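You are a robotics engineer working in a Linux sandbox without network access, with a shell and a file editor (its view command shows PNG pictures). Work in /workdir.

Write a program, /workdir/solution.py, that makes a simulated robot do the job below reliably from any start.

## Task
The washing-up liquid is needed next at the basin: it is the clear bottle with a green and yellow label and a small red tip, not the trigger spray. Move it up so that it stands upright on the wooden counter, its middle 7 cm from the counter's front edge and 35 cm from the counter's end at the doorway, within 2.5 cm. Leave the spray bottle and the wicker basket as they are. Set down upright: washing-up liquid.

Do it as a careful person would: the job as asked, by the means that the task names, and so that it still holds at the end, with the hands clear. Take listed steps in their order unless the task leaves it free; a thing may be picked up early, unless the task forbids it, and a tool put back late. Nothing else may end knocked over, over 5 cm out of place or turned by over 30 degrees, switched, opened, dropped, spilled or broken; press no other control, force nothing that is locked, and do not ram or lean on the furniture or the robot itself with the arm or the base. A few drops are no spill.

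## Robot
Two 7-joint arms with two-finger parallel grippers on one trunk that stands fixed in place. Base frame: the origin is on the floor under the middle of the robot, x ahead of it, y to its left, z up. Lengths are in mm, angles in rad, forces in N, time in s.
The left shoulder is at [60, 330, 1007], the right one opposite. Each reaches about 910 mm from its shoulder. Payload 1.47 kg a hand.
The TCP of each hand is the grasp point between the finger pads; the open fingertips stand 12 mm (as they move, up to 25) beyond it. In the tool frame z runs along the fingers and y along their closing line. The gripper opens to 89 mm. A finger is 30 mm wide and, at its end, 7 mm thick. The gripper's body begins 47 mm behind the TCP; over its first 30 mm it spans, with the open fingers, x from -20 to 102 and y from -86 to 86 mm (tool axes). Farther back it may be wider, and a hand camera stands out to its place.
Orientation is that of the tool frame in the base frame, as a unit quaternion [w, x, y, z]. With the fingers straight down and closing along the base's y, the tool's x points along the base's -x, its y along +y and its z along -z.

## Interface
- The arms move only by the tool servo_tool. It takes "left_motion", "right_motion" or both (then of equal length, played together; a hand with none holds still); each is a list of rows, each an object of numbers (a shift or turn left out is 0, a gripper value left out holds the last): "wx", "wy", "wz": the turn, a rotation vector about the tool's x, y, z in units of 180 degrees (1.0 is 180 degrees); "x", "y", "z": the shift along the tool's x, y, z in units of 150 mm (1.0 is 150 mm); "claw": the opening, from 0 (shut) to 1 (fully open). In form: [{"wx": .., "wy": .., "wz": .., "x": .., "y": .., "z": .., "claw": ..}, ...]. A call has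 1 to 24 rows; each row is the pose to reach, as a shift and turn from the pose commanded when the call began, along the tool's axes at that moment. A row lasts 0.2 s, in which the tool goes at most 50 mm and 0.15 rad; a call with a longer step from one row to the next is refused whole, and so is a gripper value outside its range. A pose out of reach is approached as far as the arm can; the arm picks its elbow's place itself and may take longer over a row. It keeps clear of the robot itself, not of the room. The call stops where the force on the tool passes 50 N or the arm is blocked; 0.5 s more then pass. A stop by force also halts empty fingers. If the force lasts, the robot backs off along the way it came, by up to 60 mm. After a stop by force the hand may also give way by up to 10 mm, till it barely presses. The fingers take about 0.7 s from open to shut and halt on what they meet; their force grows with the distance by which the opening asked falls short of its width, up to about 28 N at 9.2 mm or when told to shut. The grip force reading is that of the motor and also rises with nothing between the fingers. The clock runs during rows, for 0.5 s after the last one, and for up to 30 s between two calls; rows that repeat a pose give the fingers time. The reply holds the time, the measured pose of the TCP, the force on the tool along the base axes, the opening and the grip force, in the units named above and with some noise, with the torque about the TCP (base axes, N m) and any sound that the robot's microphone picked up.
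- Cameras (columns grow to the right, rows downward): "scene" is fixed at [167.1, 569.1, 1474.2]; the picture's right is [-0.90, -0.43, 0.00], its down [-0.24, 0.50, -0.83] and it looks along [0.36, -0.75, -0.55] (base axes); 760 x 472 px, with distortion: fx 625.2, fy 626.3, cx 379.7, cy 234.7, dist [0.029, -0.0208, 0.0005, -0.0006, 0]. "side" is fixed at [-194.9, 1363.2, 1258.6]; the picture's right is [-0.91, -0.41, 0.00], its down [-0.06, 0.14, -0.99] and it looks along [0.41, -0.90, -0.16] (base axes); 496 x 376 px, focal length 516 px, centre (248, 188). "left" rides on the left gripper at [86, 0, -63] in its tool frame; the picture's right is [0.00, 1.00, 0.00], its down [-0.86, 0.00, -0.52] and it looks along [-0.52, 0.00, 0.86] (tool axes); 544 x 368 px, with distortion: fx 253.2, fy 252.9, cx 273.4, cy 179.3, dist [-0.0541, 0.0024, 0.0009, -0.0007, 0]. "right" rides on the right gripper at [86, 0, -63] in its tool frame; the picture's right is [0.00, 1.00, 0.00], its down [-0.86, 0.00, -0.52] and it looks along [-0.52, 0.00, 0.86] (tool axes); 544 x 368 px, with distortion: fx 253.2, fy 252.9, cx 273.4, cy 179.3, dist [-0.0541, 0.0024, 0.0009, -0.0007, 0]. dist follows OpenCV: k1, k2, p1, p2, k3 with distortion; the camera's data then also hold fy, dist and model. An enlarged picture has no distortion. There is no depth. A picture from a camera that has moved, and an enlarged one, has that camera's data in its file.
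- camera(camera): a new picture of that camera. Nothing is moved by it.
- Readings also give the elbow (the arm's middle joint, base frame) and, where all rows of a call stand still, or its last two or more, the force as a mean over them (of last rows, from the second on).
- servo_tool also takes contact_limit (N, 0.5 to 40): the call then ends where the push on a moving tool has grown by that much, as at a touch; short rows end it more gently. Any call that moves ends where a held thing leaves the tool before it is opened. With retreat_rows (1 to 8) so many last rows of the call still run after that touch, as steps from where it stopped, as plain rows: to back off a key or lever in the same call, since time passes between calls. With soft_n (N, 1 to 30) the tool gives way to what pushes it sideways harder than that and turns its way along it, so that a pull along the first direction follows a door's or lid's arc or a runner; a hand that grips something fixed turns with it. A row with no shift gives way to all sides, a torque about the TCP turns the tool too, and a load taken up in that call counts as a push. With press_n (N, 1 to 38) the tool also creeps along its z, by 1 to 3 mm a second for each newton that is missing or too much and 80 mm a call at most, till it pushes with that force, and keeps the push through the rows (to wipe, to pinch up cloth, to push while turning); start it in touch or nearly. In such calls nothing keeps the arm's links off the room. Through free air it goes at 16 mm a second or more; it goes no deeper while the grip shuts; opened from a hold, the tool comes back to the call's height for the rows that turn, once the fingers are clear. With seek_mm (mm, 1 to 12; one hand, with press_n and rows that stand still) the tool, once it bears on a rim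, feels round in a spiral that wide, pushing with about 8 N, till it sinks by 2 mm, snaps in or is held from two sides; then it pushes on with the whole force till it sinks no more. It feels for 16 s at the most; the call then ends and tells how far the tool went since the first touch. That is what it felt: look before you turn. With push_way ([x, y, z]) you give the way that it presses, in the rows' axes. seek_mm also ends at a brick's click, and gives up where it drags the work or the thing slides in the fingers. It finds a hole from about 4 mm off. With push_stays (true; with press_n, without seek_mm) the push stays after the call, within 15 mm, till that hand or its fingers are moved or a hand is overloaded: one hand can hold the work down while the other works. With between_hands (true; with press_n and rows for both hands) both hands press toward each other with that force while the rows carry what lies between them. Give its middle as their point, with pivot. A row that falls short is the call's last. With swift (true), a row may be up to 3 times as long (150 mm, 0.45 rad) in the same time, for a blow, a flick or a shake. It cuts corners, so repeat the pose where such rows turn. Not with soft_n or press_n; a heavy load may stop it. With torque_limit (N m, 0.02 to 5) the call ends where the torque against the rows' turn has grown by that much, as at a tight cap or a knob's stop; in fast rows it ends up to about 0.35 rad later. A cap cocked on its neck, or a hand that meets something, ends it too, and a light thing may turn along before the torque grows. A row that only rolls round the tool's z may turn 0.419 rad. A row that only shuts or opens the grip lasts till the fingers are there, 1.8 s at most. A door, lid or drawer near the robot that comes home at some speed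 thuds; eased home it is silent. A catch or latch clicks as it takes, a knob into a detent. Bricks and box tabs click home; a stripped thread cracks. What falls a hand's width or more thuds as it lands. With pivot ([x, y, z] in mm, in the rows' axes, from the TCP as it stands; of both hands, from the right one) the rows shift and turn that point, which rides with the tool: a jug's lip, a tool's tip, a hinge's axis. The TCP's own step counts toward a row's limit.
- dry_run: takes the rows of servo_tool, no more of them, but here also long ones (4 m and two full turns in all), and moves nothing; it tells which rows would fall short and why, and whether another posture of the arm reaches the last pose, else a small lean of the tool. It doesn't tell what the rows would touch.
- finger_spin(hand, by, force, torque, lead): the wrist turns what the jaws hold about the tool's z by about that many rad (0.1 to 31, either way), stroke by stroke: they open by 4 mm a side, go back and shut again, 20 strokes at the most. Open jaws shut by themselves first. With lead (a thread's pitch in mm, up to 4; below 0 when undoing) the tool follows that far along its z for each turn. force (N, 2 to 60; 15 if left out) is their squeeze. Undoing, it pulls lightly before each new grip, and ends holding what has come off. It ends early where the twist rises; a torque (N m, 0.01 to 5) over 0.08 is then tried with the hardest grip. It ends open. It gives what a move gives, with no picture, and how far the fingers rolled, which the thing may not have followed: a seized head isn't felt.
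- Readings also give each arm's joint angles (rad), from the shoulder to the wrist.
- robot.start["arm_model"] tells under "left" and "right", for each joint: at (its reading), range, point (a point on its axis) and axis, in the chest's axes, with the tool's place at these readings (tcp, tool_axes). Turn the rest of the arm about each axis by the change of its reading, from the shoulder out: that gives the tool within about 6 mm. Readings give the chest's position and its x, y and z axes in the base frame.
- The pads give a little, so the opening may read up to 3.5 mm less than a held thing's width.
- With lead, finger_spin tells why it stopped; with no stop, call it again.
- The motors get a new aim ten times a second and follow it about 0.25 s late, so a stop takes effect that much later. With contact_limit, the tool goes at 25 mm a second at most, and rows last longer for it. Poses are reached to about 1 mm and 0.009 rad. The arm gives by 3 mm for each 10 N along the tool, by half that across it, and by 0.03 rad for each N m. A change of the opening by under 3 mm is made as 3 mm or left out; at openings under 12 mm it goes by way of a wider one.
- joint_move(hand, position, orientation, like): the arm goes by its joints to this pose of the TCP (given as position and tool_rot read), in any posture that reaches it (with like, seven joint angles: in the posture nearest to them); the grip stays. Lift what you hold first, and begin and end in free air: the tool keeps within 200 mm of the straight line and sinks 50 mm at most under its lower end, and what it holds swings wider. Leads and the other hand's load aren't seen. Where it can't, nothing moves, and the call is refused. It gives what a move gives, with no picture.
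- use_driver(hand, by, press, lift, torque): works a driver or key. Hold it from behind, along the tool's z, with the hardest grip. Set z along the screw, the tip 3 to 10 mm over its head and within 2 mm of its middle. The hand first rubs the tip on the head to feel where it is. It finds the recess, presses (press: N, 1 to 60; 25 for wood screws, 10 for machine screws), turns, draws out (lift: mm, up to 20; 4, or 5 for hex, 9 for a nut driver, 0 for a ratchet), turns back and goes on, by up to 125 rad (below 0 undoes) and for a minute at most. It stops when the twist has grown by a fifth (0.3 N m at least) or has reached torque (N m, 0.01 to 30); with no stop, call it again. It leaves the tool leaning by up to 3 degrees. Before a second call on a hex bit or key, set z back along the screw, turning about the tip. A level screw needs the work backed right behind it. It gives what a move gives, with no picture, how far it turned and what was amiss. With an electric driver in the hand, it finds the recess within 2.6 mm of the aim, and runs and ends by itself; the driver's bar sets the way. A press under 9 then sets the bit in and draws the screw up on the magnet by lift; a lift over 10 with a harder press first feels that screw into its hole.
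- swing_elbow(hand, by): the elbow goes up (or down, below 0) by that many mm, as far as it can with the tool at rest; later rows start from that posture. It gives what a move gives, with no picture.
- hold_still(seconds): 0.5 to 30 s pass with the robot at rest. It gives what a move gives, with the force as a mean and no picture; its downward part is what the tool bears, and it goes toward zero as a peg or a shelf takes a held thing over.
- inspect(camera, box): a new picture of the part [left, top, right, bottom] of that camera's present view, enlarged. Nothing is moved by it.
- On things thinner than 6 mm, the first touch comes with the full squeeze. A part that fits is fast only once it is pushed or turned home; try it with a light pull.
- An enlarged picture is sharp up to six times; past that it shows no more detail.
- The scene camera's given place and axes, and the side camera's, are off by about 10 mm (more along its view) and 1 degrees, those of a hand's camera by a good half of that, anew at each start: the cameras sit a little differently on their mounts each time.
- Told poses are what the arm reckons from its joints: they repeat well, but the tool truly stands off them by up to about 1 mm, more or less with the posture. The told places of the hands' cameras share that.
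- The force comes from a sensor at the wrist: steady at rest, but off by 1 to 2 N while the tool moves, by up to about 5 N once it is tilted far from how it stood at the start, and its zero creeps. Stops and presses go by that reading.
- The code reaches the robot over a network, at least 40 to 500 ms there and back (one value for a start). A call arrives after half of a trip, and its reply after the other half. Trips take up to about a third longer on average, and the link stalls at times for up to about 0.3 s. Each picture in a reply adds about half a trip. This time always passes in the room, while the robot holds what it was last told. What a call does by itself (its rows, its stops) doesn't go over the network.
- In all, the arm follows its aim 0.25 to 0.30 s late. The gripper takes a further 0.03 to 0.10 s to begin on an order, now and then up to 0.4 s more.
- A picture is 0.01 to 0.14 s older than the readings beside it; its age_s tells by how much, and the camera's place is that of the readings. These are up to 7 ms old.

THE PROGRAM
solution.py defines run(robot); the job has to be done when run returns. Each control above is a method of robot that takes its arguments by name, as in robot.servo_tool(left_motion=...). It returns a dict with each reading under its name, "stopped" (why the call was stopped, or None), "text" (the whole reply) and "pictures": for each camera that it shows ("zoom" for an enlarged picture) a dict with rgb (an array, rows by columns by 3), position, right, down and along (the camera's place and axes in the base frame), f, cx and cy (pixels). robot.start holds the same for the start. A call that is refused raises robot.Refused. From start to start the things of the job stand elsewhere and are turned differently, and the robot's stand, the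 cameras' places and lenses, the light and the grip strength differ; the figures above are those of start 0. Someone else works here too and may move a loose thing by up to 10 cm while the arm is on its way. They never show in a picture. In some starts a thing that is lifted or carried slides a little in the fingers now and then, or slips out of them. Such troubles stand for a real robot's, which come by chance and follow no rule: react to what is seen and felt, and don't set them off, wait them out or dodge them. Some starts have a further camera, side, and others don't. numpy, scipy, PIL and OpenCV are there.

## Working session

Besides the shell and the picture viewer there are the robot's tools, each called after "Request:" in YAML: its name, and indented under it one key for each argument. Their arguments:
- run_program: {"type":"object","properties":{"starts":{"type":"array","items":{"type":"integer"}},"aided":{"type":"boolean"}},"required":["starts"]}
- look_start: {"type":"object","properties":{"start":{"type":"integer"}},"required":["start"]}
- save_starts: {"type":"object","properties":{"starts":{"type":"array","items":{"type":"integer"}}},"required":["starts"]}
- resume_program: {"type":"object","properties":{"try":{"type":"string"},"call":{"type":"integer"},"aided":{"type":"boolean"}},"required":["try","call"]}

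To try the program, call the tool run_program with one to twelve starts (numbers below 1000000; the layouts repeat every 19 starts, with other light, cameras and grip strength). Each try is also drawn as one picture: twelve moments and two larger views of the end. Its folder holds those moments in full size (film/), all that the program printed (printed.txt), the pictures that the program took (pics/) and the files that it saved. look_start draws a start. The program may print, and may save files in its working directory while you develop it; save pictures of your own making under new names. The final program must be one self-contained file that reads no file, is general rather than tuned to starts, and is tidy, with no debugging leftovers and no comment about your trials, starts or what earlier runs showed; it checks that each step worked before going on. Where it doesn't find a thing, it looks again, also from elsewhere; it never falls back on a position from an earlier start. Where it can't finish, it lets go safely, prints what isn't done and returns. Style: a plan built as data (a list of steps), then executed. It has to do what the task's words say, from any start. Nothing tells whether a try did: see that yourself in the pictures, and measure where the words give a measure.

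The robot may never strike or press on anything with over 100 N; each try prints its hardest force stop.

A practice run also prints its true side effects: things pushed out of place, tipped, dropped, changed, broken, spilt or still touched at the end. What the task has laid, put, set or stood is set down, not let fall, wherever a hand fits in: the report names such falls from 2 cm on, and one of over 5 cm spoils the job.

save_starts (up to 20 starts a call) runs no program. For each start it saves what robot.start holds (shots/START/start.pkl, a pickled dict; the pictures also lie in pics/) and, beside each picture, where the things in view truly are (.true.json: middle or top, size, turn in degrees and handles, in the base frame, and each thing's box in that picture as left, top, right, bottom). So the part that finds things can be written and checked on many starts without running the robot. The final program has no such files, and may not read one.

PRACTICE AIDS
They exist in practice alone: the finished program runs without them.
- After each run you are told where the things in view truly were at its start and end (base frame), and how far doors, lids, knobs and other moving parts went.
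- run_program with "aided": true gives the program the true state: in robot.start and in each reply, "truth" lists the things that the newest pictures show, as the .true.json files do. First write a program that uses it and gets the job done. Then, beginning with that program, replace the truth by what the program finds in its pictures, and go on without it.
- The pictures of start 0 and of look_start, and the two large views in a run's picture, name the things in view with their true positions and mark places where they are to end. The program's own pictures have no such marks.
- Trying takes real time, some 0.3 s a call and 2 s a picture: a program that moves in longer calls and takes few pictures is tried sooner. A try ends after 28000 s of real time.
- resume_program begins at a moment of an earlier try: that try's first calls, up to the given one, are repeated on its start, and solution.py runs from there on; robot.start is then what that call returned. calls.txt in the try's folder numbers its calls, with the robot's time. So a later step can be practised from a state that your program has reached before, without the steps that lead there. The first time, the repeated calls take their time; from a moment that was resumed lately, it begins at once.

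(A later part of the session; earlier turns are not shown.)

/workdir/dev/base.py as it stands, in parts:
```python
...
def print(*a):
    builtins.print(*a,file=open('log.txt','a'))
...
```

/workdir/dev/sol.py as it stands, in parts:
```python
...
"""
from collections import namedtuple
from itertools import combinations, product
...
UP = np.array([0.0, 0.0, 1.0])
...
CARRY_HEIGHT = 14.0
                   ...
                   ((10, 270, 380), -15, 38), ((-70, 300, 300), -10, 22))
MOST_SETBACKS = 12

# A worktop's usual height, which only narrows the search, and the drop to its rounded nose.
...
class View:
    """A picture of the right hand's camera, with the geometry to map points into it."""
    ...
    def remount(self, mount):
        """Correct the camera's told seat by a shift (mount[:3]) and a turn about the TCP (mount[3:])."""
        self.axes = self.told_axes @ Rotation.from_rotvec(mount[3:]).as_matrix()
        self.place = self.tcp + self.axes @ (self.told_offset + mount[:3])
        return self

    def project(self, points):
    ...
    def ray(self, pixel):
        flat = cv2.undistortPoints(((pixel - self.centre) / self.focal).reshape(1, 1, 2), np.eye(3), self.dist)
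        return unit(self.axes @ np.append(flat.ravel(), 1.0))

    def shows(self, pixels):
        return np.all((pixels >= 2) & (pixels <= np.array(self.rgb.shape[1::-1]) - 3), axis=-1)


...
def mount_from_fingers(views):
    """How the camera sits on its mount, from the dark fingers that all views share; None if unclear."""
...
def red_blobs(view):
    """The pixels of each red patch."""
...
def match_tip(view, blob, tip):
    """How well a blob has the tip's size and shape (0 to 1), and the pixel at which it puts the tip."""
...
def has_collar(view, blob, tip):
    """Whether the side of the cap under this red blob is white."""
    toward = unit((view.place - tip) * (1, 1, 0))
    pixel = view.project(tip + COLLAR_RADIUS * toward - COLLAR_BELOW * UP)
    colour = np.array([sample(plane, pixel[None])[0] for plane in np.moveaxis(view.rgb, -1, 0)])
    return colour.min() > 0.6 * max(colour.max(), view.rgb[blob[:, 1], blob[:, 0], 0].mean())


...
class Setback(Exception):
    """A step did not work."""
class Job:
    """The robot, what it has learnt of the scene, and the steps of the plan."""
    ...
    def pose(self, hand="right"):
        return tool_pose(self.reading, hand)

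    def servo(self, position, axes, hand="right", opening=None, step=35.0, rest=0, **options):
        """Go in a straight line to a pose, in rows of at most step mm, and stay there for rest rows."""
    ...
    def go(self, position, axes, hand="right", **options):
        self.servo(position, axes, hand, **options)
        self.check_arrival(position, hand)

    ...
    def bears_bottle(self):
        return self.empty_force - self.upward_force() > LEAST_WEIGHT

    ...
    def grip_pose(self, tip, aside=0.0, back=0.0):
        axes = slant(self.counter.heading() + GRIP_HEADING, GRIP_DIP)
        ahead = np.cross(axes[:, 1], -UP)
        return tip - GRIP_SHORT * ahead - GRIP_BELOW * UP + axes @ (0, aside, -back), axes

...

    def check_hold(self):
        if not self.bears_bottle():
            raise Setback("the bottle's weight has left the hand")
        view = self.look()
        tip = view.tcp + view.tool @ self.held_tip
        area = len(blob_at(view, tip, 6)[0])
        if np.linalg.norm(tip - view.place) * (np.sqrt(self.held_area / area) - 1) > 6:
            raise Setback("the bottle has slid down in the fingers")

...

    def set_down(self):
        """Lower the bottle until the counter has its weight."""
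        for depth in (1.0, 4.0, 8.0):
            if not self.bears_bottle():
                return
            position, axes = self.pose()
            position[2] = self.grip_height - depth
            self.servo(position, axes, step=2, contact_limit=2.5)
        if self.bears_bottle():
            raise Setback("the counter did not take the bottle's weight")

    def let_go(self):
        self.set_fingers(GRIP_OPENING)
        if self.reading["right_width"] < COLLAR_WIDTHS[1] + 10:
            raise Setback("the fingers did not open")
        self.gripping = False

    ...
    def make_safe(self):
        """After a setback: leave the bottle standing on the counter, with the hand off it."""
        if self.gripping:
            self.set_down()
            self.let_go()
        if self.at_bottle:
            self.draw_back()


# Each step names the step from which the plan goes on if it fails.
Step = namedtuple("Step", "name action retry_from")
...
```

```bash
cd /workdir; cut -c1-200 runs/008_start0/log.txt; for s in 16 17 18; do grep -A3 -E '^(measure|grip)' runs/008_start$s/log.txt | cut -c1-170; done
```

```text
park the left arm
    servo 1.1 [387.4, -253.1, 1078.9] F [0.1, -0.2, 0.0] w 88.8 el [-12.1, -398.9, 1288.1]   [([614.0, -46.0, 1047.0], 84.0, 0)]
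    joint 2.9 [387.4, -252.9, 1078.9] F [-0.2, 0.0, 0.1] w 88.8 el [-12.1, -398.9, 1288.1]   [([614.0, -46.0, 1047.0], 84.0, 0)]
  = None None [0. 0. 0.] [0. 0. 0.]
raise the right hand
    joint 7.7 [350.2, 10.1, 1220.4] F [-0.3, -0.3, -0.1] w 88.8 el [-48.1, -301.0, 1283.1]   [([614.0, -46.0, 1047.0], 84.0, 0)]
  = None None [0. 0. 0.] [0. 0. 0.]
find the counter
    servo 8.9 [350.0, 10.0, 1219.2] F [-0.2, -0.1, 0.0] w 88.8 el [-49.1, -301.9, 1283.0]   [([614.0, -46.0, 1047.0], 84.0, 0)]
  = None [ 555.   -69.9 1062.5] [0. 0. 0.] [0. 0. 0.]
calibrate the camera
    servo 11.5 [434.8, 78.9, 1189.8] F [-1.0, 0.1, 0.0] w 88.8 el [-2.0, -175.2, 1253.1]   [([614.0, -46.0, 1047.0], 84.0, 0)]
    servo 13.0 [474.0, -48.7, 1179.7] F [-1.3, 0.0, 0.2] w 88.8 el [-38.0, -259.0, 1278.8]   [([614.0, -46.0, 1047.0], 84.0, 0)]
  = None [ 555.   -69.9 1062.5] [4.2 4.  0.9] [ 0.    0.19 -0.17]
find the bottle
    servo 14.8 [436.2, 79.5, 1190.4] F [-1.1, 0.3, -0.3] w 88.8 el [4.0, -178.0, 1257.1]   [([614.0, -46.0, 1047.0], 84.0, 0)]
    servo 16.4 [474.0, -49.5, 1180.7] F [-1.0, 0.4, 0.3] w 88.8 el [-32.0, -267.0, 1282.9]   [([614.0, -46.0, 1047.0], 84.0, 0)]
  = [ 615.7  -45.4 1063.5] [ 555.   -69.9 1062.5] [4.2 4.  0.9] [ 0.    0.19 -0.17]
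close in on the cap
    servo 18.5 [509.9, -13.3, 1148.7] F [-0.6, 0.1, -0.3] w 48.8 el [145.9, -292.8, 1289.9]   [([614.0, -46.0, 1047.0], 84.0, 0)]
    servo 20.4 [559.5, 15.6, 1122.2] F [-0.7, 0.1, -0.2] w 48.8 el [207.0, -269.1, 1257.9]   [([614.0, -46.0, 1047.0], 84.0, 0)]
    servo 21.7 [554.5, -26.8, 1105.3] F [-0.6, 0.0, -0.2] w 48.8 el [175.1, -299.9, 1280.0]   [([614.0, -46.0, 1047.0], 84.0, 0)]
    servo 22.7 [568.2, -17.9, 1099.4] F [-0.5, 0.0, -0.1] w 48.8 el [194.8, -294.0, 1269.9]   [([614.0, -46.0, 1047.0], 84.0, 0)]
  = [ 613.9  -44.3 1062.6] [ 555.   -69.9 1062.5] [4.2 4.  0.9] [-0.57  0.14 -0.22]
measure the counter
  = [ 613.9  -44.3 1062.6] [ 547.   -76.6 1062.6] [4.2 4.  0.9] [-0.57  0.14 -0.22]
grip the collar
    servo 26.2 [609.6, -42.4, 1054.3] F [-0.5, 0.1, -0.1] w 48.8 el [214.1, -301.9, 1260.0]   [([614.0, -46.0, 1047.0], 84.0, 0)]
    hold_ 27.4 [609.5, -42.3, 1054.7] F [-0.7, 0.0, -0.1] w 48.8 el [214.1, -301.9, 1260.0]   [([614.0, -46.0, 1047.0], 84.0, 0)]
    servo 29.2 [609.8, -42.9, 1054.7] F [-0.6, 0.0, 0.0] w 24.8 el [214.1, -301.9, 1260.0]   [([614.0, -46.0, 1047.0], 84.0, 0)]
  = [ 613.9  -44.3 1062.6] [ 547.   -76.6 1062.6] [4.2 4.  0.9] [-0.57  0.14 -0.22]
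lift the bottle
    servo 30.5 [609.9, -41.1, 1069.0] F [-0.6, 0.0, -2.3] w 24.8 el [211.9, -301.0, 1261.0]   [([614.0, -44.0, 1061.0], 84.0, 0)]
    hold_ 31.5 [610.1, -41.3, 1068.9] F [-0.6, 0.1, -2.0] w 24.8 el [211.9, -301.0, 1261.0]   [([614.0, -44.0, 1061.0], 84.0, 0)]
  = [ 613.9  -44.3 1062.6] [ 547.   -76.6 1062.6] [4.2 4.  0.9] [-0.57  0.14 -0.22]
carry it to its place
    servo 32.7 [597.2, -42.9, 1069.2] F [-0.4, 0.3, -2.6] w 24.8 el [203.0, -305.9, 1266.9]   [([601.0, -46.0, 1061.0], 84.0, 0)]
    hold_ 33.8 [597.3, -42.8, 1069.4] F [-0.5, 0.2, -2.4] w 24.8 el [203.0, -305.9, 1266.9]   [([602.0, -45.0, 1062.0], 84.0, 0)]
    servo 34.9 [582.7, -42.5, 1068.6] F [-0.7, -0.1, -2.5] w 24.8 el [192.0, -306.2, 1273.1]   [([587.0, -45.0, 1061.0], 84.0, 0)]
    hold_ 35.9 [582.7, -42.5, 1068.5] F [-0.7, 0.1, -2.3] w 24.8 el [192.0, -306.2, 1273.1]   [([587.0, -45.0, 1061.0], 84.0, 0)]
    servo 37.2 [570.0, -52.8, 1068.5] F [-0.8, 0.1, -2.3] w 24.8 el [171.9, -309.9, 1282.0]   [([574.0, -55.0, 1061.0], 84.0, 0)]
    hold_ 38.3 [569.9, -52.5, 1069.5] F [-0.9, 0.1, -2.3] w 24.8 el [171.9, -309.9, 1282.0]   [([574.0, -55.0, 1062.0], 84.0, 0)]
    servo 39.6 [556.4, -62.2, 1072.7] F [0.5, 1.3, 3.5] w 18.8 el [140.9, -307.9, 1293.2]   [([561.0, -64.0, 1048.0], 84.0, 2)]
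    hold_ 40.6 [556.4, -62.1, 1072.7] F [0.4, 1.3, 3.5] w 18.8 el [140.9, -307.9, 1293.2]   [([561.0, -64.0, 1048.0], 84.0, 2)]
!! Setback("the bottle's weight has left the hand")
  = [ 613.9  -44.3 1062.6] [ 547.   -76.6 1062.6] [4.2 4.  0.9] [-0.57  0.14 -0.22]
    hold_ 41.7 [556.4, -62.1, 1072.7] F [0.4, 1.3, 3.5] w 18.8 el [140.9, -307.9, 1293.2]   [([561.0, -64.0, 1048.0], 84.0, 2)]
    servo 43.9 [556.3, -61.8, 1072.7] F [-0.6, 0.2, -0.2] w 48.8 el [140.0, -308.0, 1293.1]   [([566.0, -61.0, 1047.0], 84.0, 0)]
    servo 45.9 [478.1, -20.1, 1149.5] F [-0.3, 0.1, -0.1] w 48.8 el [77.0, -282.8, 1300.0]   [([566.0, -61.0, 1047.0], 84.0, 0)]
find the bottle
    servo 47.3 [428.1, 72.7, 1189.4] F [-0.4, 0.0, -0.3] w 48.8 el [158.9, -250.0, 1276.0]   [([566.0, -61.0, 1047.0], 84.0, 0)]
    servo 49.6 [466.8, -55.9, 1180.1] F [-0.8, 0.0, -0.1] w 48.8 el [-28.1, -287.0, 1288.0]   [([566.0, -61.0, 1047.0], 84.0, 0)]
  = [ 568.5  -60.1 1058.6] [ 547.   -76.6 1062.6] [4.2 4.  0.9] [-0.57  0.14 -0.22]
close in on the cap
    servo 51.7 [461.3, -28.3, 1145.1] F [-0.5, 0.1, -0.4] w 48.8 el [51.9, -282.0, 1301.0]   [([566.0, -61.0, 1047.0], 84.0, 0)]
    servo 52.8 [512.9, 0.5, 1118.2] F [-0.7, 0.0, 0.3] w 48.8 el [158.0, -286.1, 1284.9]   [([566.0, -61.0, 1047.0], 84.0, 0)]
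    servo 54.0 [506.5, -45.3, 1104.1] F [-0.6, -0.1, -0.3] w 48.8 el [84.0, -286.9, 1301.2]   [([566.0, -61.0, 1047.0], 84.0, 0)]
    servo 55.0 [520.7, -34.2, 1098.7] F [-0.6, 0.0, 0.1] w 48.8 el [124.0, -294.9, 1296.1]   [([566.0, -61.0, 1047.0], 84.0, 0)]
  = [ 566.3  -60.6 1062.4] [ 547.   -76.6 1062.6] [4.2 4.  0.9] [-0.41  0.47 -0.09]
measure the counter
  = [ 566.3  -60.6 1062.4] [ 548.1  -79.7 1062.4] [4.2 4.  0.9] [-0.41  0.47 -0.09]
grip the collar
    servo 58.4 [562.5, -57.8, 1054.6] F [-0.7, 0.3, -0.2] w 48.8 el [156.0, -304.1, 1288.1]   [([566.0, -61.0, 1047.0], 84.0, 0)]
    hold_ 59.6 [562.5, -58.3, 1054.8] F [-0.6, -0.1, 0.0] w 48.8 el [155.0, -303.9, 1288.0]   [([566.0, -61.0, 1047.0], 84.0, 0)]
    servo 61.4 [562.5, -58.0, 1055.1] F [-0.4, 0.0, 0.2] w 24.8 el [153.9, -304.0, 1288.0]   [([567.0, -61.0, 1047.0], 84.0, 0)]
  = [ 566.3  -60.6 1062.4] [ 548.1  -79.7 1062.4] [4.2 4.  0.9] [-0.41  0.47 -0.09]
lift the bottle
    servo 62.7 [562.3, -58.8, 1068.8] F [-0.6, 0.1, -2.3] w 24.8 el [150.0, -303.0, 1289.9]   [([566.0, -61.0, 1061.0], 84.0, 1)]
    hold_ 63.8 [562.2, -58.8, 1068.5] F [-0.7, 0.1, -2.1] w 24.8 el [150.0, -303.0, 1289.9]   [([566.0, -61.0, 1061.0], 84.0, 1)]
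  = [ 566.3  -60.6 1062.4] [ 548.1  -79.7 1062.4] [4.2 4.  0.9] [-0.41  0.47 -0.09]
carry it to its place
    servo 64.9 [553.9, -67.7, 1068.7] F [-0.6, 0.2, -2.3] w 24.8 el [128.2, -301.0, 1294.9]   [([558.0, -70.0, 1061.0], 84.0, 0)]
    hold_ 65.9 [554.1, -67.8, 1068.7] F [-0.7, 0.3, -2.2] w 24.8 el [128.2, -301.0, 1294.9]   [([558.0, -70.0, 1061.0], 84.0, 0)]
    servo 67.2 [544.8, -78.3, 1069.0] F [-0.6, 0.0, -2.4] w 24.8 el [103.2, -295.2, 1298.8]   [([549.0, -81.0, 1061.0], 84.0, 0)]
    hold_ 68.2 [544.7, -77.9, 1068.9] F [-0.6, 0.0, -2.2] w 24.8 el [103.2, -295.2, 1298.8]   [([549.0, -80.0, 1061.0], 84.0, 0)]
  = [ 566.3  -60.6 1062.4] [ 548.1  -79.7 1062.4] [4.2 4.  0.9] [-0.41  0.47 -0.09]
set it down
    hold_ 69.4 [544.7, -77.9, 1068.9] F [-0.6, 0.0, -2.2] w 24.8 el [103.2, -295.2, 1298.8]   [([549.0, -80.0, 1061.0], 84.0, 0)]
    servo 71.6 [544.3, -77.4, 1055.0] F [-1.0, 0.0, -0.6] w 24.8 el [109.0, -297.1, 1299.0]   [([548.0, -80.0, 1047.0], 84.0, 0)]
    hold_ 72.7 [544.2, -77.4, 1055.0] F [-0.8, 0.0, 0.3] w 24.8 el [109.0, -297.1, 1299.0]   [([548.0, -80.0, 1047.0], 84.0, 0)]
  = [ 566.3  -60.6 1062.4] [ 548.1  -79.7 1062.4] [4.2 4.  0.9] [-0.41  0.47 -0.09]
let go
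    servo 74.5 [544.2, -77.4, 1054.2] F [-0.7, 0.0, -0.1] w 48.8 el [111.1, -298.1, 1298.0]   [([548.0, -80.0, 1047.0], 84.0, 0)]
  = [ 566.3  -60.6 1062.4] [ 548.1  -79.7 1062.4] [4.2 4.  0.9] [-0.41  0.47 -0.09]
draw back
    servo 76.5 [466.9, -33.4, 1134.5] F [-0.4, 0.0, -0.3] w 48.8 el [42.0, -275.0, 1299.0]   [([548.0, -80.0, 1047.0], 84.0, 0)]
  = [ 566.3  -60.6 1062.4] [ 548.1  -79.7 1062.4] [4.2 4.  0.9] [-0.41  0.47 -0.09]
check its place
    servo 77.9 [426.8, 69.8, 1188.8] F [-0.9, 0.3, -0.3] w 48.8 el [156.0, -253.8, 1278.0]   [([548.0, -80.0, 1047.0], 84.0, 0)]
    servo 79.5 [468.4, -59.7, 1181.1] F [-0.6, 0.0, -0.1] w 48.8 el [-27.9, -288.1, 1288.1]   [([548.0, -80.0, 1047.0], 84.0, 0)]
  = [ 548.7  -79.9 1060.8] [ 548.1  -79.7 1062.4] [4.2 4.  0.9] [-0.41  0.47 -0.09]
withdraw the hand
    servo 81.2 [428.3, 70.4, 1189.7] F [-1.1, 0.0, -0.3] w 48.8 el [164.0, -253.9, 1275.1]   [([548.0, -80.0, 1047.0], 84.0, 0)]
  = [ 548.7  -79.9 1060.8] [ 548.1  -79.7 1062.4] [4.2 4.  0.9] [-0.41  0.47 -0.09]
measure the counter
  = [ 691.1  -90.4 1061. ] [ 548.2 -128.9 1061. ] [ 2.5  3.8 15.9] [ 0.51  0.41 -0.52]
grip the collar
    servo 27.2 [687.5, -88.2, 1053.3] F [0.2, 0.7, -0.2] w 48.8 el [249.1, -317.0, 1236.8]   [([691.0, -91.0, 1047.0], 11.0, 0)]
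    hold_ 28.5 [687.4, -88.1, 1053.3] F [0.2, 0.5, -0.1] w 48.8 el [249.1, -317.0, 1236.8]   [([691.0, -91.0, 1047.0], 11.0, 0)]
    servo 30.3 [687.4, -88.1, 1053.2] F [0.0, 0.5, -0.1] w 24.9 el [249.1, -317.0, 1236.8]   [([691.0, -91.0, 1047.0], 11.0, 0)]
measure the counter
  = [ 642.7  -80.3 1060.1] [ 547.2 -128.9 1060.1] [ 2.1 -2.   0.5] [-0.01  0.67  0.15]
grip the collar
    servo 27.0 [639.3, -78.1, 1052.7] F [-1.7, -0.1, 1.4] w 48.6 el [227.0, -325.1, 1254.0]   [([643.0, -80.0, 1047.0], 30.0, 0)]
    hold_ 28.3 [639.1, -77.9, 1052.9] F [-1.7, 0.0, 1.3] w 48.6 el [226.0, -325.0, 1253.9]   [([643.0, -80.0, 1047.0], 30.0, 0)]
    servo 30.1 [639.1, -77.9, 1052.9] F [-1.4, 0.4, 1.5] w 24.8 el [226.0, -325.0, 1253.9]   [([643.0, -80.0, 1047.0], 30.0, 0)]
measure the counter
  = [ 610.7 -126.  1060.5] [ 546.  -177.6 1060.5] [ 0.7  1.  16.7] [ 0.77  0.03 -0.33]
grip the collar
    servo 25.0 [606.8, -123.6, 1052.8] F [0.1, 0.1, 0.0] w 48.8 el [159.2, -332.9, 1288.0]   [([610.0, -127.0, 1047.0], -36.0, 0)]
    hold_ 26.1 [606.8, -123.9, 1052.7] F [0.2, 0.1, 0.0] w 48.8 el [159.2, -332.9, 1288.0]   [([610.0, -127.0, 1047.0], -36.0, 0)]
    servo 27.9 [606.3, -123.9, 1053.0] F [0.2, -0.2, -0.2] w 24.8 el [159.2, -332.9, 1288.0]   [([610.0, -126.0, 1047.0], -36.0, 0)]
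```

View /workdir/runs/008_start0/film.png

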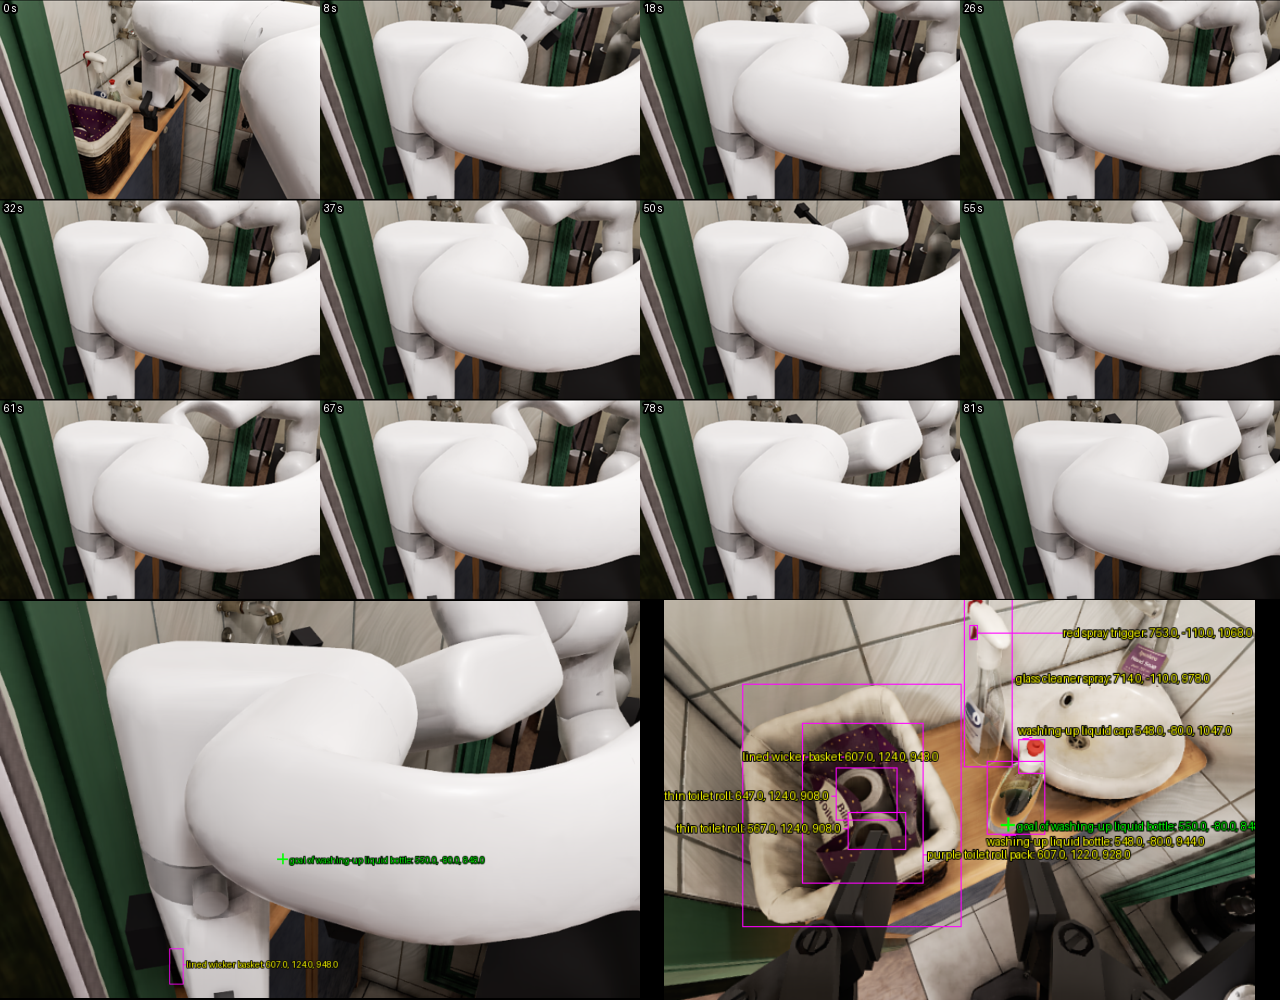

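```bash
cd /workdir && python3 - <<'E'
s=open('dev/sol.py').read()
s=s[:s.index('# Each step names the step')]
s=s.replace("MOST_SETBACKS = 12\n","")
s=s.replace("from collections import namedtuple","from collections import Counter as Tally, namedtuple") if False else s
s=s.replace('''        if self.gripping:
            self.set_down()
            self.let_go()
''','''        if self.gripping:
            if not self.lower():
                self.go(*self.grip_pose(self.track.tip + CARRY_HEIGHT * UP), step=15)
                self.lower()
            self.let_go()
''')
s=s.replace('''    def set_down(self):
        """Lower the bottle until the counter has its weight."""
        for depth in (1.0, 4.0, 8.0):
            if not self.bears_bottle():
                return
            position, axes = self.pose()
            position[2] = self.grip_height - depth
            self.servo(position, axes, step=2, contact_limit=2.5)
        if self.bears_bottle():
            raise Setback("the counter did not take the bottle's weight")
''','''    def set_down(self):
        if not self.lower():
            raise Setback("the counter did not take the bottle's weight")
''')
s=s.replace('''    def check_hold(self):''','''    def lower(self):
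        """Lower the bottle gently to the level it was taken from; tell whether something bears it now."""
        for depth in (1.0, 4.0, 8.0):
            if not self.bears_bottle():
                return True
            position, axes = self.pose()
            position[2] = self.grip_height - depth
            self.servo(position, axes, step=2, contact_limit=2.5)
        return not self.bears_bottle()

    def check_hold(self):''')
s=s.replace('"""After a setback: leave the bottle standing on the counter, with the hand off it."""','"""After a setback: leave the bottle standing, here or else where it was taken, with the hand off it."""')
s+='''# A step that fails sends the plan back to retry_from, until it has failed as often as it may be tried.
Step = namedtuple("Step", "name action retry_from tries")
PLAN = [
    Step("park the left arm", Job.park_left_arm, "park the left arm", 2),
    Step("raise the right hand", Job.raise_right_hand, "raise the right hand", 2),
    Step("find the counter", Job.find_counter, "find the counter", 2),
    Step("calibrate the camera", Job.calibrate_camera, "find the counter", 2),
    Step("find the bottle", Job.find_bottle, "find the bottle", 3),
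    Step("close in on the cap", Job.close_in, "find the bottle", 6),
    Step("measure the counter", Job.measure_counter, "find the counter", 3),
    Step("grip the collar", Job.grip, "find the bottle", 5),
    Step("lift the bottle", Job.lift, "find the bottle", 10),
    Step("carry it to its place", Job.carry, "find the bottle", 15),
    Step("set it down", Job.set_down, "find the counter", 2),
    Step("let go", Job.let_go, "find the bottle", 2),
    Step("draw back", Job.draw_back, "check its place", 2),
    Step("check its place", Job.check_place, "find the bottle", 4),
    Step("withdraw the hand", Job.withdraw, "withdraw the hand", 2),
]


def run(robot):
    job, names = Job(robot), [step.name for step in PLAN]
    index, failures = 0, []
    while index < len(PLAN):
        step = PLAN[index]
        try:
            step.action(job)
            index += 1
        except (Setback, robot.Refused) as trouble:
            print(f"Could not {step.name}: {trouble}")
            failures.append(step.name)
            go_on = failures.count(step.name) < step.tries
            index = names.index(step.retry_from)
            try:
                job.make_safe()
            except (Setback, robot.Refused) as further:
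                print(f"Could not get clear of the bottle: {further}")
                go_on = False
            if not go_on:
                print("Not done: " + ", ".join(names[index:]) + ".")
                return
    print("The washing-up liquid stands at its place.")
'''
open('dev/sol.py','w').write(s)
E
cat dev/sol.py dev/tail.py > solution.py && python3 -c "import solution"
```

```text
(no output)
```

Request:
save_starts:
  starts: [100,101,102,103,104,105,106,107,108,109,110,111,112,113,114,115,116,117,118,119]

```text
shots/100: start.pkl, pics/000_scene.true.json, pics/000_right.true.json, pics/000_left.true.json, pics/000_side.true.json
shots/101: start.pkl, pics/000_scene.true.json, pics/000_right.true.json, pics/000_left.true.json, pics/000_side.true.json
shots/102: start.pkl, pics/000_scene.true.json, pics/000_right.true.json, pics/000_left.true.json, pics/000_side.true.json
shots/103: start.pkl, pics/000_scene.true.json, pics/000_right.true.json, pics/000_left.true.json, pics/000_side.true.json
shots/104: start.pkl, pics/000_scene.true.json, pics/000_right.true.json, pics/000_left.true.json, pics/000_side.true.json
shots/105: start.pkl, pics/000_scene.true.json, pics/000_right.true.json, pics/000_left.true.json, pics/000_side.true.json
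shots/106: start.pkl, pics/000_scene.true.json, pics/000_right.true.json, pics/000_left.true.json, pics/000_side.true.json
shots/107: start.pkl, pics/000_scene.true.json, pics/000_right.true.json, pics/000_left.true.json, pics/000_side.true.json
shots/108: start.pkl, pics/000_scene.true.json, pics/000_right.true.json, pics/000_left.true.json, pics/000_side.true.json
shots/109: start.pkl, pics/000_scene.true.json, pics/000_right.true.json, pics/000_left.true.json, pics/000_side.true.json
shots/110: start.pkl, pics/000_scene.true.json, pics/000_right.true.json, pics/000_left.true.json, pics/000_side.true.json
shots/111: start.pkl, pics/000_scene.true.json, pics/000_right.true.json, pics/000_left.true.json, pics/000_side.true.json
shots/112: start.pkl, pics/000_scene.true.json, pics/000_right.true.json, pics/000_left.true.json, pics/000_side.true.json
shots/113: start.pkl, pics/000_scene.true.json, pics/000_right.true.json, pics/000_left.true.json, pics/000_side.true.json
shots/114: start.pkl, pics/000_scene.true.json, pics/000_right.true.json, pics/000_left.true.json, pics/000_side.true.json
shots/115: start.pkl, pics/000_scene.true.json, pics/000_right.true.json, pics/000_left.true.json, pics/000_side.true.json
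shots/116: start.pkl, pics/000_scene.true.json, pics/000_right.true.json, pics/000_left.true.json, pics/000_side.true.json
shots/117: start.pkl, pics/000_scene.true.json, pics/000_right.true.json, pics/000_left.true.json, pics/000_side.true.json
shots/118: start.pkl, pics/000_scene.true.json, pics/000_right.true.json, pics/000_left.true.json, pics/000_side.true.json
shots/119: start.pkl, pics/000_scene.true.json, pics/000_right.true.json, pics/000_left.true.json, pics/000_side.true.json
```

Request:
save_starts:
  starts: [120,121,122,123,124,125,126,127,128,129,130,131,132,133,134,135,136,137,138,139]

```text
shots/120: start.pkl, pics/000_scene.true.json, pics/000_right.true.json, pics/000_left.true.json
shots/121: start.pkl, pics/000_scene.true.json, pics/000_right.true.json, pics/000_left.true.json, pics/000_side.true.json
shots/122: start.pkl, pics/000_scene.true.json, pics/000_right.true.json, pics/000_left.true.json, pics/000_side.true.json
shots/123: start.pkl, pics/000_scene.true.json, pics/000_right.true.json, pics/000_left.true.json, pics/000_side.true.json
shots/124: start.pkl, pics/000_scene.true.json, pics/000_right.true.json, pics/000_left.true.json, pics/000_side.true.json
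shots/125: start.pkl, pics/000_scene.true.json, pics/000_right.true.json, pics/000_left.true.json, pics/000_side.true.json
shots/126: start.pkl, pics/000_scene.true.json, pics/000_right.true.json, pics/000_left.true.json, pics/000_side.true.json
shots/127: start.pkl, pics/000_scene.true.json, pics/000_right.true.json, pics/000_left.true.json, pics/000_side.true.json
shots/128: start.pkl, pics/000_scene.true.json, pics/000_right.true.json, pics/000_left.true.json
shots/129: start.pkl, pics/000_scene.true.json, pics/000_right.true.json, pics/000_left.true.json, pics/000_side.true.json
shots/130: start.pkl, pics/000_scene.true.json, pics/000_right.true.json, pics/000_left.true.json, pics/000_side.true.json
shots/131: start.pkl, pics/000_scene.true.json, pics/000_right.true.json, pics/000_left.true.json, pics/000_side.true.json
shots/132: start.pkl, pics/000_scene.true.json, pics/000_right.true.json, pics/000_left.true.json, pics/000_side.true.json
shots/133: start.pkl, pics/000_scene.true.json, pics/000_right.true.json, pics/000_left.true.json, pics/000_side.true.json
shots/134: start.pkl, pics/000_scene.true.json, pics/000_right.true.json, pics/000_left.true.json, pics/000_side.true.json
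shots/135: start.pkl, pics/000_scene.true.json, pics/000_right.true.json, pics/000_left.true.json, pics/000_side.true.json
shots/136: start.pkl, pics/000_scene.true.json, pics/000_right.true.json, pics/000_left.true.json, pics/000_side.true.json
shots/137: start.pkl, pics/000_scene.true.json, pics/000_right.true.json, pics/000_left.true.json, pics/000_side.true.json
shots/138: start.pkl, pics/000_scene.true.json, pics/000_right.true.json, pics/000_left.true.json, pics/000_side.true.json
shots/139: start.pkl, pics/000_scene.true.json, pics/000_right.true.json, pics/000_left.true.json, pics/000_side.true.json
```

```bash
cd /workdir; cat > dev/t6.py <<'E'
import sys; sys.path.insert(0,'/workdir/dev')
from sol import *
import pickle,json,glob
np.set_printoptions(precision=2,suppress=True,linewidth=170)
rows=[];crops=[]
for s in list(range(20))+list(range(100,140)):
    r=pickle.load(open(f'/workdir/shots/{s}/start.pkl','rb'))
    cap=None
    for f in glob.glob(f'/workdir/shots/{s}/pics/*.true.json'):
        T=json.load(open(f)); T=T['things'] if isinstance(T,dict) else T
        for t in T:
            if t['name']=='washing-up liquid cap': cap=np.array(t['centre'])+[0,0,13.5]
    if cap is None: continue
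    for h in('right','left'):
        v=View(r['pictures'][h],r,h); m=mount_from_fingers([v])
        if m is not None: v.remount(m)
        uv=v.project(cap)
        if not v.shows(uv+[[12,12],[-12,-12]]).all(): continue
        bs=[b for b in red_blobs(v) if np.linalg.norm(b.mean(0)-uv)<20]
        if not bs: rows.append((s,h,m is not None,0,0,0,0,0)); continue
        b=max(bs,key=len); c=np.median(v.rgb[b[:,1],b[:,0]],axis=0); sc,px=match_tip(v,b,cap)
        X=v.place+v.ray(px)*np.linalg.norm(cap-v.place) if px is not None else cap
        rows.append((s,h,m is not None,round(sc,2),int(c[0]),round(float(c[1]/c[0]),2),round(float(c[2]/c[0]),2),int(has_collar(v,b,X)),int(np.linalg.norm(cap-v.place))))
print(len(rows),'mount fail',sum(not r[2] for r in rows))
for k,sg in((3,1),(4,1),(4,-1),(5,-1),(6,-1),(7,1)): print(k,sorted(rows,key=lambda r:sg*r[k])[:4])
E
python3 dev/t6.py
```

```text
22 mount fail 1
3 [(3, 'left', True, 0, 0, 0, 0, 0), (7, 'left', True, 0, 0, 0, 0, 0), (19, 'left', True, 0, 0, 0, 0, 0), (102, 'right', True, 0, 0, 0, 0, 0)]
4 [(3, 'left', True, 0, 0, 0, 0, 0), (7, 'left', True, 0, 0, 0, 0, 0), (19, 'left', True, 0, 0, 0, 0, 0), (102, 'right', True, 0, 0, 0, 0, 0)]
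4 [(124, 'left', True, 0.67, 207, 0.34, 0.26, 1, 447), (118, 'left', True, 0.63, 203, 0.34, 0.26, 1, 413), (107, 'right', False, 0.78, 195, 0.32, 0.24, 1, 430), (115, 'right', True, 0.77, 195, 0.33, 0.25, 1, 430)]
5 [(111, 'left', True, 0.65, 187, 0.37, 0.3, 1, 451), (118, 'left', True, 0.63, 203, 0.34, 0.26, 1, 413), (124, 'left', True, 0.67, 207, 0.34, 0.26, 1, 447), (131, 'right', True, 0.7, 180, 0.34, 0.24, 1, 440)]
6 [(111, 'left', True, 0.65, 187, 0.37, 0.3, 1, 451), (10, 'left', True, 0.61, 171, 0.33, 0.26, 1, 434), (118, 'left', True, 0.63, 203, 0.34, 0.26, 1, 413), (124, 'left', True, 0.67, 207, 0.34, 0.26, 1, 447)]
7 [(3, 'left', True, 0, 0, 0, 0, 0), (7, 'left', True, 0, 0, 0, 0, 0), (19, 'left', True, 0, 0, 0, 0, 0), (102, 'right', True, 0, 0, 0, 0, 0)]
```

```bash
cd /workdir; cat >> dev/t6.py <<'E'
out=[]
for s,h,*rest in [r for r in rows if r[3]==0 or not r[2]]:
    r=pickle.load(open(f'/workdir/shots/{s}/start.pkl','rb')); im=np.array(r['pictures'][h]['rgb']).copy()
    cv2.putText(im,f'{s} {h} {rest[:2]}',(5,360),0,0.6,(255,255,0),2); out.append(im)
while len(out)%3: out.append(0*out[0])
cv2.imwrite('/workdir/pics/a.png',np.vstack([np.hstack(out[i:i+3]) for i in range(0,len(out),3)])[...,::-1])
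E
python3 dev/t6.py >/dev/null
```

```text
(no output)
```

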